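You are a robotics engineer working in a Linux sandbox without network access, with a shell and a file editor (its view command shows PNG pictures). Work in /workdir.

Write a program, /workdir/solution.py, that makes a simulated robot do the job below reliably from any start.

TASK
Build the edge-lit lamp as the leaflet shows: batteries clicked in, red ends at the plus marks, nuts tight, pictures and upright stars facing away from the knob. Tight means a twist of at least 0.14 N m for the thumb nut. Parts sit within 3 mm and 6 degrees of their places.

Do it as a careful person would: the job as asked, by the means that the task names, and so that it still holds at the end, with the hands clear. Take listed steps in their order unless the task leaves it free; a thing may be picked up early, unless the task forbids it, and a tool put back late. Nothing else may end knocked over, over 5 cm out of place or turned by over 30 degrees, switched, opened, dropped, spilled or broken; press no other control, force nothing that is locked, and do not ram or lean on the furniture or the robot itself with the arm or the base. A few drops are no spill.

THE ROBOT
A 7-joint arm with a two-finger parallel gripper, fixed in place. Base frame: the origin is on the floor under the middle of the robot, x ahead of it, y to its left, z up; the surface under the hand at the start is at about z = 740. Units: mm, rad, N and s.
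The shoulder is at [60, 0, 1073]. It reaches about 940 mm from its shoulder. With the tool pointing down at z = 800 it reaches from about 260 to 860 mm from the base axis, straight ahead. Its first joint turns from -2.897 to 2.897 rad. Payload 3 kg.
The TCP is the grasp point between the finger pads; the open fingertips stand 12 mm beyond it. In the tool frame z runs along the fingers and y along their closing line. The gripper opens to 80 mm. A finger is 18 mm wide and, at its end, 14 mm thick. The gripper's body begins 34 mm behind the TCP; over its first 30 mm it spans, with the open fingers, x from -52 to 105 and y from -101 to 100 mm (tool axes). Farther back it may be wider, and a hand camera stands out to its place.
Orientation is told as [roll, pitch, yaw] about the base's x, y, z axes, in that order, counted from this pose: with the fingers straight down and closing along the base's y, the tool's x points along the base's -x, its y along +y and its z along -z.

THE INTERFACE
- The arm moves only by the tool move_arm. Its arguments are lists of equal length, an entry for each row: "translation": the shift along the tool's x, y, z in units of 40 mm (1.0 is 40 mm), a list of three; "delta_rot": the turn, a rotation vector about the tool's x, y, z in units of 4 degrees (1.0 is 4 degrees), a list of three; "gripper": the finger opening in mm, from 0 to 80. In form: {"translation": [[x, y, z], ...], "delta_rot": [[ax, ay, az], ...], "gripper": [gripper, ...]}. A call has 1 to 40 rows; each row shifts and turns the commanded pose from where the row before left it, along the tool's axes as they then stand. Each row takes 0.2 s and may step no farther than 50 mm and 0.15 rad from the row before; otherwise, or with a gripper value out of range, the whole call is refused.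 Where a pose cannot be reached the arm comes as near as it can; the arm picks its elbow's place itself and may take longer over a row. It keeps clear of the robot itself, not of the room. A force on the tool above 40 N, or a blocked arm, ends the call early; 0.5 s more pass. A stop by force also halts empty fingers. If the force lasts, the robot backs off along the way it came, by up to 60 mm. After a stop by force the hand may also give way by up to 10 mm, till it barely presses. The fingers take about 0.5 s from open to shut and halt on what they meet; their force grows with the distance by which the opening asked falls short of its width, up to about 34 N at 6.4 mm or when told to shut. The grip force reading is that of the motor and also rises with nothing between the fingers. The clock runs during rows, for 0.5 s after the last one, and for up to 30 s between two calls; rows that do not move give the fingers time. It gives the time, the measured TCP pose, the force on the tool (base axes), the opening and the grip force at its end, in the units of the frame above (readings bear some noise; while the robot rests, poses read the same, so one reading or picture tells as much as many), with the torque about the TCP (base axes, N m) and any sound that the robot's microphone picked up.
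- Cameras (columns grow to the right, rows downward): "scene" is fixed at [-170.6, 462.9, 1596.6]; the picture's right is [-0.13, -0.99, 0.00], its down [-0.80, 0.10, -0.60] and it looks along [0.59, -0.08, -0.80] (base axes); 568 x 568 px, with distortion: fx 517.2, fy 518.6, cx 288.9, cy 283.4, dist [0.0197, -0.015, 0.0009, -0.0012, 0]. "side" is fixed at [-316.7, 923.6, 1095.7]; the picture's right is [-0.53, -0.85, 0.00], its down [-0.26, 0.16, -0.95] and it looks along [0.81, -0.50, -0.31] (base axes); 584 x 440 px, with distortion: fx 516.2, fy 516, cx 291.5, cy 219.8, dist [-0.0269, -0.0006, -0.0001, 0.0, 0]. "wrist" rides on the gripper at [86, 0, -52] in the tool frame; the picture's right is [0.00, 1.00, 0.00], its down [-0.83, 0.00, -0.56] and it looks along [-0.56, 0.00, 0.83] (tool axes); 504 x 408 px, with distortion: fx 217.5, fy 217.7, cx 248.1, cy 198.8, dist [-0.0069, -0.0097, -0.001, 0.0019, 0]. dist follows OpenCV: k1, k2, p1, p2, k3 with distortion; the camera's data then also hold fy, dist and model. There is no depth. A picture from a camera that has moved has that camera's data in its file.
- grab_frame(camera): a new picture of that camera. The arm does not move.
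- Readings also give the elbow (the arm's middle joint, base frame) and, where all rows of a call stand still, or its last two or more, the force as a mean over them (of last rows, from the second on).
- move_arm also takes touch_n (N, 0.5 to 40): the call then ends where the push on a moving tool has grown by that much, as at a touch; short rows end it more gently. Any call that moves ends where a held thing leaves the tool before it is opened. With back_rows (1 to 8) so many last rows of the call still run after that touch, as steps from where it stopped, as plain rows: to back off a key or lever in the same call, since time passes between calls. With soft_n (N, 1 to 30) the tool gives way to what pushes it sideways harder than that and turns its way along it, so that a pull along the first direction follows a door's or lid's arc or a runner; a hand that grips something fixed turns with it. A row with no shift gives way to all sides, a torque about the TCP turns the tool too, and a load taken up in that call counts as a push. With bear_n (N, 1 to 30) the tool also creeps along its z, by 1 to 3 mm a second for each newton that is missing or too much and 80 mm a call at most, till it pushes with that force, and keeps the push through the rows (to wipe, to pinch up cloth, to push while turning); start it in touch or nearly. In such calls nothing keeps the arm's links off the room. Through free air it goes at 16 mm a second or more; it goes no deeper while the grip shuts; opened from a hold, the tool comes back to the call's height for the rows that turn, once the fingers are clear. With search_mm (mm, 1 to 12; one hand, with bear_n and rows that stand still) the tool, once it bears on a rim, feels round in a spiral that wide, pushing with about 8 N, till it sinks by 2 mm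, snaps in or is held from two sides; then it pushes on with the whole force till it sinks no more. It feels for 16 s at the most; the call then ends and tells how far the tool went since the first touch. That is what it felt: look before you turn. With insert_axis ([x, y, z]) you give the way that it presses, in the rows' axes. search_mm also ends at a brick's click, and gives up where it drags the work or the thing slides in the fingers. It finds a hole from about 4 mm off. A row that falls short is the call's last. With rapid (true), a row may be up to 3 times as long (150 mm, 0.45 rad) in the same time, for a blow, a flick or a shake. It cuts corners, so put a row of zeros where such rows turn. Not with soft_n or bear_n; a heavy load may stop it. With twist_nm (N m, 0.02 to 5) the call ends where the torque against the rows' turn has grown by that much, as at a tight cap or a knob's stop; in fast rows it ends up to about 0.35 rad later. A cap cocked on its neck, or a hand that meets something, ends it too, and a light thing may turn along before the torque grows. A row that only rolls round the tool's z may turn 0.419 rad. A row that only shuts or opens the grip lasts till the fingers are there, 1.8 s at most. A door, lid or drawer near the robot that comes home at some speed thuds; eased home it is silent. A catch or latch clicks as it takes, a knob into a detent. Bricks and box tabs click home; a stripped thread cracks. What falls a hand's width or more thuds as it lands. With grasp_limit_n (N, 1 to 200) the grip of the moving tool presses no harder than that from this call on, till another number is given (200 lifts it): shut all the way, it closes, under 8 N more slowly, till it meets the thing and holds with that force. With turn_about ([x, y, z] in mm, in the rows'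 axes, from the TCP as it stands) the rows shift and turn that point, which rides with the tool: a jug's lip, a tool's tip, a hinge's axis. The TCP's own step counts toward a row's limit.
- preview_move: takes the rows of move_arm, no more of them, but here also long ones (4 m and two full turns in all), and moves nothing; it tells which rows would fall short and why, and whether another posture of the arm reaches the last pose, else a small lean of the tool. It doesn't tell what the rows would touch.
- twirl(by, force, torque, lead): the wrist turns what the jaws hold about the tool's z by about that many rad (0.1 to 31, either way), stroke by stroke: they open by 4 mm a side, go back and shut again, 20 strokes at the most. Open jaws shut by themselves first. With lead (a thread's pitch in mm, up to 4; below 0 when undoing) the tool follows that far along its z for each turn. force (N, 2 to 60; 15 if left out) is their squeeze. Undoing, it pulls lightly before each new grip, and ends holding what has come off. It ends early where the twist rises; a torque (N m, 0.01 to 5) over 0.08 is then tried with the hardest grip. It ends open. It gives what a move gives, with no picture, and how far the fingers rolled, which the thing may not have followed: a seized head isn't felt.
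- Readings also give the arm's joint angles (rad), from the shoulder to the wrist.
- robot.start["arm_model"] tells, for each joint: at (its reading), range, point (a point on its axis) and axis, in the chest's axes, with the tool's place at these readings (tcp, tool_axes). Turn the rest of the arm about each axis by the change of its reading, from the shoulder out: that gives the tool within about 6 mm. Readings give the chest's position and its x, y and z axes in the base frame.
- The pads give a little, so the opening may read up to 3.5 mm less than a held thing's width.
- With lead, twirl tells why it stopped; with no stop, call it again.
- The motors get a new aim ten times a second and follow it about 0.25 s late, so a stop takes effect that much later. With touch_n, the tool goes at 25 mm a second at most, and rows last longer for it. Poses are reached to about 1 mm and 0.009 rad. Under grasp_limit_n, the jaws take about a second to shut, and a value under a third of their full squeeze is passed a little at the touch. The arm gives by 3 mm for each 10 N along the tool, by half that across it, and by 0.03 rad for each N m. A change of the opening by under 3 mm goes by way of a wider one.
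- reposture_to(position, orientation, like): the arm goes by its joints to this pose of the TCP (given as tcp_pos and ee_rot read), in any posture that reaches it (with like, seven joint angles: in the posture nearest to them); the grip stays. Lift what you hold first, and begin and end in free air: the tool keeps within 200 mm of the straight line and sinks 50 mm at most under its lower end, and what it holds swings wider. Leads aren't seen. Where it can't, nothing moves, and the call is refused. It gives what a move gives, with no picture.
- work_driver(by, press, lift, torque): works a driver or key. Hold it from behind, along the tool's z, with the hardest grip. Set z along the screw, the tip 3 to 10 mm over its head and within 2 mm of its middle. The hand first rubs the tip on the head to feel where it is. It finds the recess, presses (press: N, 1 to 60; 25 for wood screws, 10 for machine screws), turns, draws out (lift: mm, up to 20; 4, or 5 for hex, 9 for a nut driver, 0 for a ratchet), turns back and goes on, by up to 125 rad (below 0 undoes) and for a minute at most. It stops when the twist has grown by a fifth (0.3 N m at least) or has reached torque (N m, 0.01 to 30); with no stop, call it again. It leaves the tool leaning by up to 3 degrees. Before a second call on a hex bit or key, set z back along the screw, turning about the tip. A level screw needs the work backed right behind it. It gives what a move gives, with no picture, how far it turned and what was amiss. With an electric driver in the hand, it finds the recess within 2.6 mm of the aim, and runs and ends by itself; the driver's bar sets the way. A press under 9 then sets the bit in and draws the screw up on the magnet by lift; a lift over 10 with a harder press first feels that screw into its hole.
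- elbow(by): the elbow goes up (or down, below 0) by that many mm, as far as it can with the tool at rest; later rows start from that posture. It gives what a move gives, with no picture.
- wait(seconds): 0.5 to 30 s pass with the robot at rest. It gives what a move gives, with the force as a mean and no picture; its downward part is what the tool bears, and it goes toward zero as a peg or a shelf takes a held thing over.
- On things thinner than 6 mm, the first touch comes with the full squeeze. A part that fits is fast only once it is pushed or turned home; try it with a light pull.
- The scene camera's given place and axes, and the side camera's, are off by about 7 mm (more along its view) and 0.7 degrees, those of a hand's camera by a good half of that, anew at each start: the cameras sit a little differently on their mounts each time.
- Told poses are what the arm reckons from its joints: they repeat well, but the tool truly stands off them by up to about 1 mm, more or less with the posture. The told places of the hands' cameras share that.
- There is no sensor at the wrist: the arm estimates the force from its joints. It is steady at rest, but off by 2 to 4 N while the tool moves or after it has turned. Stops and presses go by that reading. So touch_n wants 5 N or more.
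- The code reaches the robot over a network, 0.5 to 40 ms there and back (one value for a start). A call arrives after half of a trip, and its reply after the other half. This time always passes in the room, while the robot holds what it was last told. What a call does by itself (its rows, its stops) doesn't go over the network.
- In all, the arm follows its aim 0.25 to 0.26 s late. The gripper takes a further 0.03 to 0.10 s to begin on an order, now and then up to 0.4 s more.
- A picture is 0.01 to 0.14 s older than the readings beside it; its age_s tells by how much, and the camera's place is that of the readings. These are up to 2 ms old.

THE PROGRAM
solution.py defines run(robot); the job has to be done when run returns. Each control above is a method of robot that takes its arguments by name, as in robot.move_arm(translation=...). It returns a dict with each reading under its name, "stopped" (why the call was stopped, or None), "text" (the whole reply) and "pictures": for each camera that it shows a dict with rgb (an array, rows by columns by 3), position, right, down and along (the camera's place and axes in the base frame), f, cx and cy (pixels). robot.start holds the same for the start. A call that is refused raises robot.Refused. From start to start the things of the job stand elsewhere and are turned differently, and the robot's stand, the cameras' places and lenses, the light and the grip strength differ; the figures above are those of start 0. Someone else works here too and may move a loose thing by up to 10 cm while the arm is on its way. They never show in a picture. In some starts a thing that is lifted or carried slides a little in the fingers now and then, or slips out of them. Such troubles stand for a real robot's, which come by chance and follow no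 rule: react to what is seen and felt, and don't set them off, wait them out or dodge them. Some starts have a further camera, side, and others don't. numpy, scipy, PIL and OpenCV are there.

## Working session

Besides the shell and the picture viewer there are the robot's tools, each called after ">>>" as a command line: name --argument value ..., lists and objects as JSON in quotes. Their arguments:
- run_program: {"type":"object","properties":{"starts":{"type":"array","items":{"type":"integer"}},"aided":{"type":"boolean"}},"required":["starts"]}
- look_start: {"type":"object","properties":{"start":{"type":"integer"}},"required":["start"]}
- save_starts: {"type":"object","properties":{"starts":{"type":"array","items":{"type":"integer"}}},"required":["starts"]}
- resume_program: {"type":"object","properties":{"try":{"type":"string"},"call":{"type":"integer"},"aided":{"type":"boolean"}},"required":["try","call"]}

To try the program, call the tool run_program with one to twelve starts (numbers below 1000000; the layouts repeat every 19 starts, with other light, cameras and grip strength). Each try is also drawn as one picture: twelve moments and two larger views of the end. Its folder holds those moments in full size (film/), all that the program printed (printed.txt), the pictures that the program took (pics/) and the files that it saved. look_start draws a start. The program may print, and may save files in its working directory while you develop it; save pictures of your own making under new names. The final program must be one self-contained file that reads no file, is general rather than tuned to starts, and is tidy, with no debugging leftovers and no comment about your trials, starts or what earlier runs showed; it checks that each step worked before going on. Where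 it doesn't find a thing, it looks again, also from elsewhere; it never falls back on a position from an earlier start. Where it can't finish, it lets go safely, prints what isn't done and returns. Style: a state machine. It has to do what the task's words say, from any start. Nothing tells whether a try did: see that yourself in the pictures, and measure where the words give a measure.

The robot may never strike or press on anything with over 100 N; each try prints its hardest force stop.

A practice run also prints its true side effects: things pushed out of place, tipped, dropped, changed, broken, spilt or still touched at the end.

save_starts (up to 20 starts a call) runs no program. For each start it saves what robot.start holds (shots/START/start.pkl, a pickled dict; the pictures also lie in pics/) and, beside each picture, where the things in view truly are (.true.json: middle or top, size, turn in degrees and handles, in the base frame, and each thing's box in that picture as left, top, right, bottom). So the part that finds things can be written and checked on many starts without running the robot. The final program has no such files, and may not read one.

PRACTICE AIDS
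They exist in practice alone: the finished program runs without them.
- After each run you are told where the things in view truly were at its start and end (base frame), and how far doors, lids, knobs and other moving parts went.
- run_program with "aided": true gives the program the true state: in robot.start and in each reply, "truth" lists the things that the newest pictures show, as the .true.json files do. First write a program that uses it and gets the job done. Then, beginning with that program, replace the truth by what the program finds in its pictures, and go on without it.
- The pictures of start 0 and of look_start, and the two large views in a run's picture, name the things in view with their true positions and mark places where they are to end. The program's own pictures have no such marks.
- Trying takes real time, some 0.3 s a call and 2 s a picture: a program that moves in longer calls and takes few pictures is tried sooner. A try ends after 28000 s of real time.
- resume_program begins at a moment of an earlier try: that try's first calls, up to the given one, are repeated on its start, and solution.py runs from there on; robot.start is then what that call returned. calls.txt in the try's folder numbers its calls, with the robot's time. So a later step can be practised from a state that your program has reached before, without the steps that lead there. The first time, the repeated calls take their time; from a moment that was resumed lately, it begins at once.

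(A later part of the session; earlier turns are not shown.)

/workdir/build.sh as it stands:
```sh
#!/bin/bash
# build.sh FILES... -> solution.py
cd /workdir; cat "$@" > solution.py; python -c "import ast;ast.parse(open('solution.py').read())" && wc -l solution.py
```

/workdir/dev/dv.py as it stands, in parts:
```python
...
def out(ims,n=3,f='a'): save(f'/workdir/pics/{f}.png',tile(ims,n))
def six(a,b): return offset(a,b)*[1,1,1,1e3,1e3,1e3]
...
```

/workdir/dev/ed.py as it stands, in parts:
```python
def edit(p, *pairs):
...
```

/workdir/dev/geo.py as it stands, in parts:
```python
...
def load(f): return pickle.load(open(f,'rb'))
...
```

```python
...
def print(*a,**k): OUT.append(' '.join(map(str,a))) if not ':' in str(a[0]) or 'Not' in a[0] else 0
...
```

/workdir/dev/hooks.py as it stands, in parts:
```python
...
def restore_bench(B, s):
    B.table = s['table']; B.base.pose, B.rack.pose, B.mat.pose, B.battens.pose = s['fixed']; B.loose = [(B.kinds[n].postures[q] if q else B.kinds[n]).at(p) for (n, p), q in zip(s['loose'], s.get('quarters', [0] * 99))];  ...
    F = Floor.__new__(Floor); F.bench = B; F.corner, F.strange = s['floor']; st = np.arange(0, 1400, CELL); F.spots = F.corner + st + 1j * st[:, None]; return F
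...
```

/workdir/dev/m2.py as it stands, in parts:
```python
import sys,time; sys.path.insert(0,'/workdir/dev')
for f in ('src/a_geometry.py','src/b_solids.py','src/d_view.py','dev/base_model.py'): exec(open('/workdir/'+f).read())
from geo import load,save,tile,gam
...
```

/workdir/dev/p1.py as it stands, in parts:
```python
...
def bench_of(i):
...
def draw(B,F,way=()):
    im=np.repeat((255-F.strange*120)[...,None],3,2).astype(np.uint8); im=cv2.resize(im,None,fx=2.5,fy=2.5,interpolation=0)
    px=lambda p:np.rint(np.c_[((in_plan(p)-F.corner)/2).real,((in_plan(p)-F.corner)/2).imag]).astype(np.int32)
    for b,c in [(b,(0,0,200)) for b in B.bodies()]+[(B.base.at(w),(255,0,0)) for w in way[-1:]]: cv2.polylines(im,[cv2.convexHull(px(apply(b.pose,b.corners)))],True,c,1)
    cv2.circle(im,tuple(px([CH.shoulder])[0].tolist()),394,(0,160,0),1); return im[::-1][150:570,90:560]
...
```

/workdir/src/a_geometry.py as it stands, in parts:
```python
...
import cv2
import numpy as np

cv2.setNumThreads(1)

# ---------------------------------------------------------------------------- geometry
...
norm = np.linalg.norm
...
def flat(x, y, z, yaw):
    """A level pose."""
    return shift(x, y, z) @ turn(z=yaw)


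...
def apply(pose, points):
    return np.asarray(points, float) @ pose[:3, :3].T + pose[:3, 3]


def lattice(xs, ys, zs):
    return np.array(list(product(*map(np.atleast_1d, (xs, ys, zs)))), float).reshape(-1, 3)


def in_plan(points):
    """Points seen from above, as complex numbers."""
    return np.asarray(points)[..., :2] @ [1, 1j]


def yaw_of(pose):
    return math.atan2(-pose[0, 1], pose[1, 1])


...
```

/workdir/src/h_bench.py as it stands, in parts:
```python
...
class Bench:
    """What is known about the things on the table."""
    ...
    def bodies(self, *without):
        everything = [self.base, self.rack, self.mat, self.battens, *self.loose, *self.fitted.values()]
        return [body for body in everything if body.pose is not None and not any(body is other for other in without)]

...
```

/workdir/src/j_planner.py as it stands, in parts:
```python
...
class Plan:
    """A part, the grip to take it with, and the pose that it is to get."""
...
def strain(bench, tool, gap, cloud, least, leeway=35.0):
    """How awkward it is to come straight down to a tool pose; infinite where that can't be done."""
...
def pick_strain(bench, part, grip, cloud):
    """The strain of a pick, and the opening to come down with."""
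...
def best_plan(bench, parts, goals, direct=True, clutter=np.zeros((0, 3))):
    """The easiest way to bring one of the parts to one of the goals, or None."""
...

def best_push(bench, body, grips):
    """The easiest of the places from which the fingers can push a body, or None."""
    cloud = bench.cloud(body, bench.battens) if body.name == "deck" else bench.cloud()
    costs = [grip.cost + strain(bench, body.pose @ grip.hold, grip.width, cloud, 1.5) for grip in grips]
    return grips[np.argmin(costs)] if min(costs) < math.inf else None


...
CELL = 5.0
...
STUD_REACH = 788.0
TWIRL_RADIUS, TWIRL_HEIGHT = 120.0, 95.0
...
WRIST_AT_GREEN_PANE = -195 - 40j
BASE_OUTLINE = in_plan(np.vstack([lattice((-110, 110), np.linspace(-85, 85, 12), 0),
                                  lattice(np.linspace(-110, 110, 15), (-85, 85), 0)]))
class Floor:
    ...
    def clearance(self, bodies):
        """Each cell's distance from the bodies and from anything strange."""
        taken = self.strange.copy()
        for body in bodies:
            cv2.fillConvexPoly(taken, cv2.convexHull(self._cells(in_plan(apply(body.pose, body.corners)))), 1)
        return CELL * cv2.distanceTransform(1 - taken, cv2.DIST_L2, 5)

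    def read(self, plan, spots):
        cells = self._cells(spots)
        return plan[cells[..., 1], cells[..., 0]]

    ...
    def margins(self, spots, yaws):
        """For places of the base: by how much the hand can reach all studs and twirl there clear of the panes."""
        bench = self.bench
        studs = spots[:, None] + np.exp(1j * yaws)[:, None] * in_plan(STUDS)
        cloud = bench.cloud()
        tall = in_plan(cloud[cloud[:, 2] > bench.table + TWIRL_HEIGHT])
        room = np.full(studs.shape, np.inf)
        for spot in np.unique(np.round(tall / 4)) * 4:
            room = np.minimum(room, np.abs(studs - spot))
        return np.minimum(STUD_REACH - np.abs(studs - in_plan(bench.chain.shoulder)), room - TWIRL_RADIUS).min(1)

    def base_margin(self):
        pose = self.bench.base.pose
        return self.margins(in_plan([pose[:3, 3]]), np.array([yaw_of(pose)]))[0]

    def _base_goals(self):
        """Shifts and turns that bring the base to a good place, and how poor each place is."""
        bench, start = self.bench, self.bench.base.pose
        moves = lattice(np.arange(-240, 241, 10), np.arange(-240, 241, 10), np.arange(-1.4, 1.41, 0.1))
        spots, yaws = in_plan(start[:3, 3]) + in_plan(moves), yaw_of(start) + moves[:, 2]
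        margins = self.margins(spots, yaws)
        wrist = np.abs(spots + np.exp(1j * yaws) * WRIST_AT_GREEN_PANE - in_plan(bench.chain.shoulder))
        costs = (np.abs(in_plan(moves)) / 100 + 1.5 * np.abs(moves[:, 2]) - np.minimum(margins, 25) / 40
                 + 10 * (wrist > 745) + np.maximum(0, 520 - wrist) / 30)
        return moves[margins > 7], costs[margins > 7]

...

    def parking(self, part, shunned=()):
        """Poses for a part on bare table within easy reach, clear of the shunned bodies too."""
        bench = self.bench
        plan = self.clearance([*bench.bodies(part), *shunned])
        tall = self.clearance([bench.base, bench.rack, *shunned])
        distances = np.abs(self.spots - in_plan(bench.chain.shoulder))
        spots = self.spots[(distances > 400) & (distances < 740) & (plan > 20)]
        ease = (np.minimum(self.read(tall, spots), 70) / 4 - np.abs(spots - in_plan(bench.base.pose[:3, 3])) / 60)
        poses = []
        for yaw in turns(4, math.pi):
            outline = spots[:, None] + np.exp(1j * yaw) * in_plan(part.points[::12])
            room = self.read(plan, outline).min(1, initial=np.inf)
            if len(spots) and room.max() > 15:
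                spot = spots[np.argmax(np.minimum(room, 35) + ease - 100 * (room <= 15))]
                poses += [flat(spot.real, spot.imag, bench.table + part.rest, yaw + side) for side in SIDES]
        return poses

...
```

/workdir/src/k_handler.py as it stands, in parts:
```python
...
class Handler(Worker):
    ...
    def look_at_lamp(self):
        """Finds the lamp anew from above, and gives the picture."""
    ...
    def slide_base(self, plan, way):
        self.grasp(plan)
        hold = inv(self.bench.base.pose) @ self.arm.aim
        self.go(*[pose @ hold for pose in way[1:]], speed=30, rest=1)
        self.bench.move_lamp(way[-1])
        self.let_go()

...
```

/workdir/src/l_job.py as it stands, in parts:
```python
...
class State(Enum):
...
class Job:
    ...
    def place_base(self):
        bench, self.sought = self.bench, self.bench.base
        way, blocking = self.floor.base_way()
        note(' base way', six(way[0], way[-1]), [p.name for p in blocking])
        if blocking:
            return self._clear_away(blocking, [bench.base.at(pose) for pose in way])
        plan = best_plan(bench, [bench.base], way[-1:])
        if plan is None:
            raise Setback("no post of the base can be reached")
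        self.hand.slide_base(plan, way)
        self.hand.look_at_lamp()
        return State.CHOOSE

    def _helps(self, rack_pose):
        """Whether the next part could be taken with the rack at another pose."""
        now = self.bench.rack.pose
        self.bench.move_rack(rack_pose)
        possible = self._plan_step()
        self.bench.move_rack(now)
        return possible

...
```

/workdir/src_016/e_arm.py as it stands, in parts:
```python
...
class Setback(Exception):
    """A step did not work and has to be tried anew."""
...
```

```bash
cd /workdir; python - <<'E'
exec(open('dev/ed.py').read())
edit('src/a_geometry.py',("import numpy as np\n","import numpy as np\nfrom scipy.sparse import coo_matrix, csgraph\nfrom scipy.spatial import cKDTree\n"))
edit('src/j_planner.py',
(("        cloud = bench.cloud()\n        tall = in_plan","    def base_margin"),
'''        cloud = bench.cloud()
        tall = cKDTree(np.vstack([cloud[cloud[:, 2] > bench.table + TWIRL_HEIGHT], bench.chain.shoulder])[:, :2])
        room = tall.query(np.stack([studs.real, studs.imag], -1), distance_upper_bound=2 * TWIRL_RADIUS)[0]
        return np.minimum(STUD_REACH - np.abs(studs - in_plan(bench.chain.shoulder)), room - TWIRL_RADIUS).min(1)

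'''),
(("    def _base_goals(self):","    def parking("),
'''    def _poorness(self, spots, yaws):
        """How poor the places are for building the lamp; infinite where that can't be done."""
        margins = self.margins(spots, yaws)
        wrist = np.abs(spots + np.exp(1j * yaws) * WRIST_AT_GREEN_PANE - in_plan(self.bench.chain.shoulder))
        costs = 10 * (wrist > 745) + np.maximum(0, 520 - wrist) / 30 - np.minimum(margins, 25) / 40
        return np.where(margins > 7, costs, np.inf)

    @staticmethod
    def _gaps(parts, spots, yaws):
        """How far each part lies from the base at each of its places."""
        gaps = np.zeros((len(parts), len(spots)))
        for row, part in zip(gaps, parts):
            local = (in_plan(apply(part.pose, part.points[::12]))[:, None] - spots) / np.exp(1j * yaws)
            row[:] = np.maximum(np.abs(local.real) - 110, np.abs(local.imag) - 85).min(0)
        return gaps

    def base_way(self):
        """Poses along which the base can slide to a good place, and the small parts that are in its way."""
        bench, start = self.bench, self.bench.base.pose
        small = [part for part in bench.loose if part.look and part.name != "deck"]
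        moves = lattice(range(-24, 25), range(-24, 25), range(-20, 21))
        spots, yaws = in_plan(start[:3, 3]) + 10 * in_plan(moves), yaw_of(start) + 0.1 * moves[:, 2]
        plan = self.clearance(bench.bodies(bench.base, *small))
        rooms = self.read(plan, spots[:, None] + np.exp(1j * yaws)[:, None] * BASE_OUTLINE).min(1)
        free = (rooms >= CELL) | (norm(moves, axis=1) < 2.5) & (rooms >= rooms[len(rooms) // 2])
        moves, spots, yaws, rooms = moves[free], spots[free], yaws[free], rooms[free]
        first, gaps = norm(moves, axis=1).argmin(), self._gaps(small, spots, yaws)
        brushed = gaps < np.minimum(8, gaps[:, [first]])
        tolls = 1 + 0.5 * brushed.sum(0) + 3 * np.maximum(0, 1 - rooms / 25) ** 2
        a, b = cKDTree(moves).query_pairs(1.8, output_type="ndarray").T
        lengths = norm((moves[a] - moves[b]) * [0.1, 0.1, 0.15], axis=1) * (tolls[a] + tolls[b]) / 2
        costs, before = csgraph.dijkstra(coo_matrix((lengths, (a, b)), (len(moves),) * 2), False, first, True)
        costs += self._poorness(spots, yaws) + (gaps < 22).sum(0) + np.where(rooms < 2 * CELL, np.inf, 0)
        if costs.min() == np.inf:
            raise Setback("there is no place within reach for the base")
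        path = [costs.argmin()]
        while path[0] != first:
            path.insert(0, before[path[0]])
        blocks = brushed[:, path].any(1) | (gaps[:, path[-1]] < 22)
        return ([flat(spots[i].real, spots[i].imag, start[2, 3], yaws[i]) for i in path],
                [part for part, blocked in zip(small, blocks) if blocked])

'''),
("def best_push(",'''def best_slide(bench, way):
    """The easiest grip on a post with which the base can be led along a way, or None."""
    base, cloud, best = bench.base, bench.cloud(bench.base), None
    for grip in base.grips:
        cost, opening = pick_strain(bench, base, grip, cloud)
        for pose in way[::-2]:
            if grip.cost + cost < (best.cost if best else math.inf):
                cost = max(cost, strain(bench, pose @ grip.hold, grip.width, cloud, 0.0))
        if grip.cost + cost < (best.cost if best else math.inf):
            best = Plan(base, grip, opening, way[-1], grip.cost + cost)
    return best


def best_push('''))
edit('src/l_job.py',
(("        plan = best_plan(bench, [bench.base], way[-1:])","    def _helps"),
'''        for leg in (way, way[:len(way) // 2 + 1]):
            plan = best_slide(bench, leg)
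            if plan:
                self.hand.slide_base(plan, leg)
                self.hand.look_at_lamp()
                return State.CHOOSE if len(leg) == len(way) else State.PLACE_BASE
        raise Setback("no post of the base can be reached")

'''))
E
cat > dev/g4.py <<'E'
exec(open('/workdir/dev/p1.py').read().split("def simulate")[0])
ims=[]
for i in map(int,sys.argv[1:]):
    if i<12 and i!=7: B=Bench(CH); F=restore_bench(B,load(sorted(glob.glob(f'/workdir/runs/012_start{i+19}/s0*.pkl'))[0]))
    else: B,F=bench_of(i)
    t=time.time(); w0=abs(in_plan(apply(B.base.pose,(-195,-40,0)))-in_plan(CH.shoulder)); m=F.base_margin()
    try: way,bl=F.base_way()
    except Setback: print(i,'none'); continue
    t1=time.time(); p=best_slide(B,way)
    print(i,'margin',round(m),'wrist',round(w0),round(abs(in_plan(apply(way[-1],(-195,-40,0)))-in_plan(CH.shoulder))),len(way),six(way[0],way[-1])[[0,1,5]].round(),[p.name for p in bl],p and round(p.cost,1),round(t1-t,1),round(time.time()-t1,1)); ims.append(np.ascontiguousarray(draw(B,F,way)))
out(ims[-3:],3)
E
head -c 600 dev/dv.py; python dev/g4.py $(seq 0 18)
```

```text
import sys,glob,time,os; sys.path[:0]=['/workdir','/workdir/dev']
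for f in sorted(glob.glob('/workdir/src/[a-z]_*.py')): exec(compile(open(f).read(),f,'exec'))
from geo import load,save,tile,gam
from tr import truth
np.set_printoptions(precision=2,suppress=True,linewidth=200)
KINDS=make_kinds(); CH=Chain(load('/workdir/shots/0/start.pkl'))
def pics(d): return sorted(glob.glob(f'/workdir/runs/{d}/v*.pkl'))
def V(f,mount=None):
    if isinstance(f,tuple): f=f'/workdir/runs/{f[0]}/v{f[1]:04d}.pkl'
    c=load(f); v=View(c,c['tcp'],c['gap'],c['mount'] if mount is None else mount); v.c=c; b=Bench(CH0 margin 12 wrist 645 650 2 [-14.   1.   0.] [] 0.0 0.4 0.2
1 margin -68 wrist 782 671 8 [-20. -70. 300.] ['battery', 'battery', 'nut'] 0.0 0.2 0.1
2 margin -52 wrist 762 684 6 [-14. -52. 200.] ['blue bar'] 0.0 0.2 0.1
3 margin -107 wrist 581 625 13 [ -106.    -3. -1200.] ['battery', 'nut'] 0.0 0.4 0.1
4 margin 27 wrist 684 684 1 [-0.  0.  0.] [] 0.0 0.3 0.2
5 margin -13 wrist 682 676 4 [-28. -14.   0.] ['nut', 'pink bar'] 0.0 0.2 0.2
6 margin -32 wrist 723 714 4 [ -17.  -39. -100.] [] 0.0 0.4 0.1
7 none
8 margin -28 wrist 736 681 5 [-26. -30. 200.] ['pink bar'] 0.0 0.4 0.2
9 margin -19 wrist 665 669 4 [-36.  -5.   0.] [] 0.0 0.2 0.2
10 margin -102 wrist 833 675 9 [  9. -94. 400.] ['battery', 'nut', 'pink bar'] 0.0 0.3 0.1
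11 margin -25 wrist 661 628 4 [-35.  -9. 200.] [] 0.0 0.2 0.2
12 margin -35 wrist 503 550 9 [ -33.  -39. -800.] [] 0.0 0.4 0.2
13 margin -66 wrist 766 743 6 [-19.  61. 200.] ['nut', 'nut'] 0.0 0.4 0.1
14 margin -58 wrist 732 457 16 [ -62.  -96. 1300.] ['battery', 'nut', 'nut', 'nut'] 0.0 0.4 0.2
15 margin -92 wrist 766 677 10 [ -38. -101.    0.] ['battery', 'nut', 'nut'] 0.0 0.5 0.2
16 margin -38 wrist 733 681 5 [-28. -28. 200.] ['battery'] 0.0 0.4 0.2
17 margin -78 wrist 950 653 22 [  75.  -49. 1900.] ['battery', 'battery', 'nut'] 0.0 0.4 0.2
18 margin -101 wrist 823 704 15 [ -49. -135.  200.] ['battery', 'blue bar', 'pink bar', 'nut', 'nut', 'nut'] 0.0 0.4 0.2
```

```bash
cd /workdir; timeout 570 python dev/ghost.py 2>&1 | sort -n | cut -c1-330
```

```text
0: park-battery(2.5) rack28[] pink pane(0.6 [ 21. 109.] -0.3) The lamp is built. 13s
1: park-nut(0.2) park-battery(0.0) park-battery(1.8) base[-20. -70. 300.] star panel(3.9) pink pane(2.4 [-48.  60.] 0.8) The lamp is built. 17s
2: park-blue bar(0.0) base[-14. -52. 200.] rack28[] battery(5.2) pink pane(0.6 [ 21. 109.] -0.3) The lamp is built. 13s
3: park-nut(0.1) base[ -106.    -3. -1300.] pulldeck pulldeck pink pane(1.0 [ 21. 109.] 0.0) The lamp is built. 13s
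4: battery(3.7) pink pane(0.6 [ 21. 109.] -0.3) [FIT green pane: way=-2] The lamp is built. 14s
5: park-nut(0.0) park-pink bar(0.0) base[-28. -14.   0.] park-battery(3.7) park-nut(1.9) [PARK nut: way=1] rack45[] pink pane(0.6 [ 21. 109.] -0.3) green pane(2.7 [-50.  74.] 0.8) The lamp is built. 17s
6: base[ -17.  -39. -100.] star panel(3.9) park-nut(0.8) pink pane(3.1 [-48.  60.] 0.8) [FIT pink pane: palm=-0.0] green pane(2.7 [-50.  74.] 0.8) The lamp is built. 13s
7: !THERE IS NO PLACE WITHIN REACH FOR THE BASE 2s
8: park-pink bar(0.3) base[-26. -30. 200.] park-battery(5.5) [PICK battery: finger=-4.0] park-nut(1.5) pink pane(0.6 [ 21. 109.] -0.3) The lamp is built. 18s
9: base[-36.  -5.   0.] park-nut(1.9) pink pane(3.0 [-48.  60.] 0.8) [FIT pink pane: palm=-0.0] The lamp is built. 14s
10: park-nut(0.0) park-battery(0.0) park-pink bar(0.1) base[   5. -103.  400.] battery(3.0) star panel(3.9) park-nut(1.4) pink pane(2.7 [-48.  60.] 0.8) The lamp is built. 17s
11: base[-35.  -9. 200.] park-battery(5.5) pink pane(0.6 [ 21. 109.] -0.3) The lamp is built. 19s
12: base[ -33.  -39. -800.] park-nut(1.4) rack65[] pink pane(0.6 [ 21. 109.] -0.3) The lamp is built. 18s
13: park-nut(0.1) park-nut(0.1) base[-27.  67. 200.] battery(4.2) [FIT star panel: way=5] rack90[] pink pane(1.0 [ 21. 109.] 0.0) green pane(4.8 [-55.  77.] 0.6) [FIT green pane: way=-2] The lamp is built. 22s
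14: park-nut(0.0) park-nut(0.0) park-nut(0.1) base[ -68.  -88. 1500.] park-battery(5.0) [FIT battery: finger=-1.5] pulldeck park-nut(1.5) rack65[] pink pane(1.0 [ 21. 109.] 0.0) green pane(4.3 [-55.  77.] 0.6) The lamp is built. 22s
15: park-nut(0.0) park-battery(0.0) park-nut(0.1) base[ -38. -101.    0.] pulldeck rack45[] pink pane(0.6 [ 21. 109.] -0.3) The lamp is built. 20s
16: park-battery(1.0) base[-28. -28. 200.] park-battery(2.1) pulldeck pink pane(1.8 [ 21. 109.] 0.0) The lamp is built. 16s
17: park-battery(0.0) park-nut(0.0) park-battery(1.0) base[  75.  -49. 1900.] [FIT battery: finger=-1.5] star panel(3.9) rack28[] pink pane(3.0 [-48.  60.] 0.8) [FIT pink pane: palm=-0.0] The lamp is built. 18s
18: park-pink bar(0.0) park-nut(0.0) park-nut(0.0) park-nut(0.0) park-battery(0.0) park-blue bar(1.2) park-blue bar(0.0) base[ -49. -135.  200.] battery(4.6) pulldeck rack28[] pink pane(0.6 [ 21. 109.] -0.3) The lamp is built. 21s
```

```bash
cd /workdir; ./build.sh src/[a-z]_*.py dev/hooks.py; rm -rf src_020; cp -r src src_020
```

```text
2282 solution.py
```

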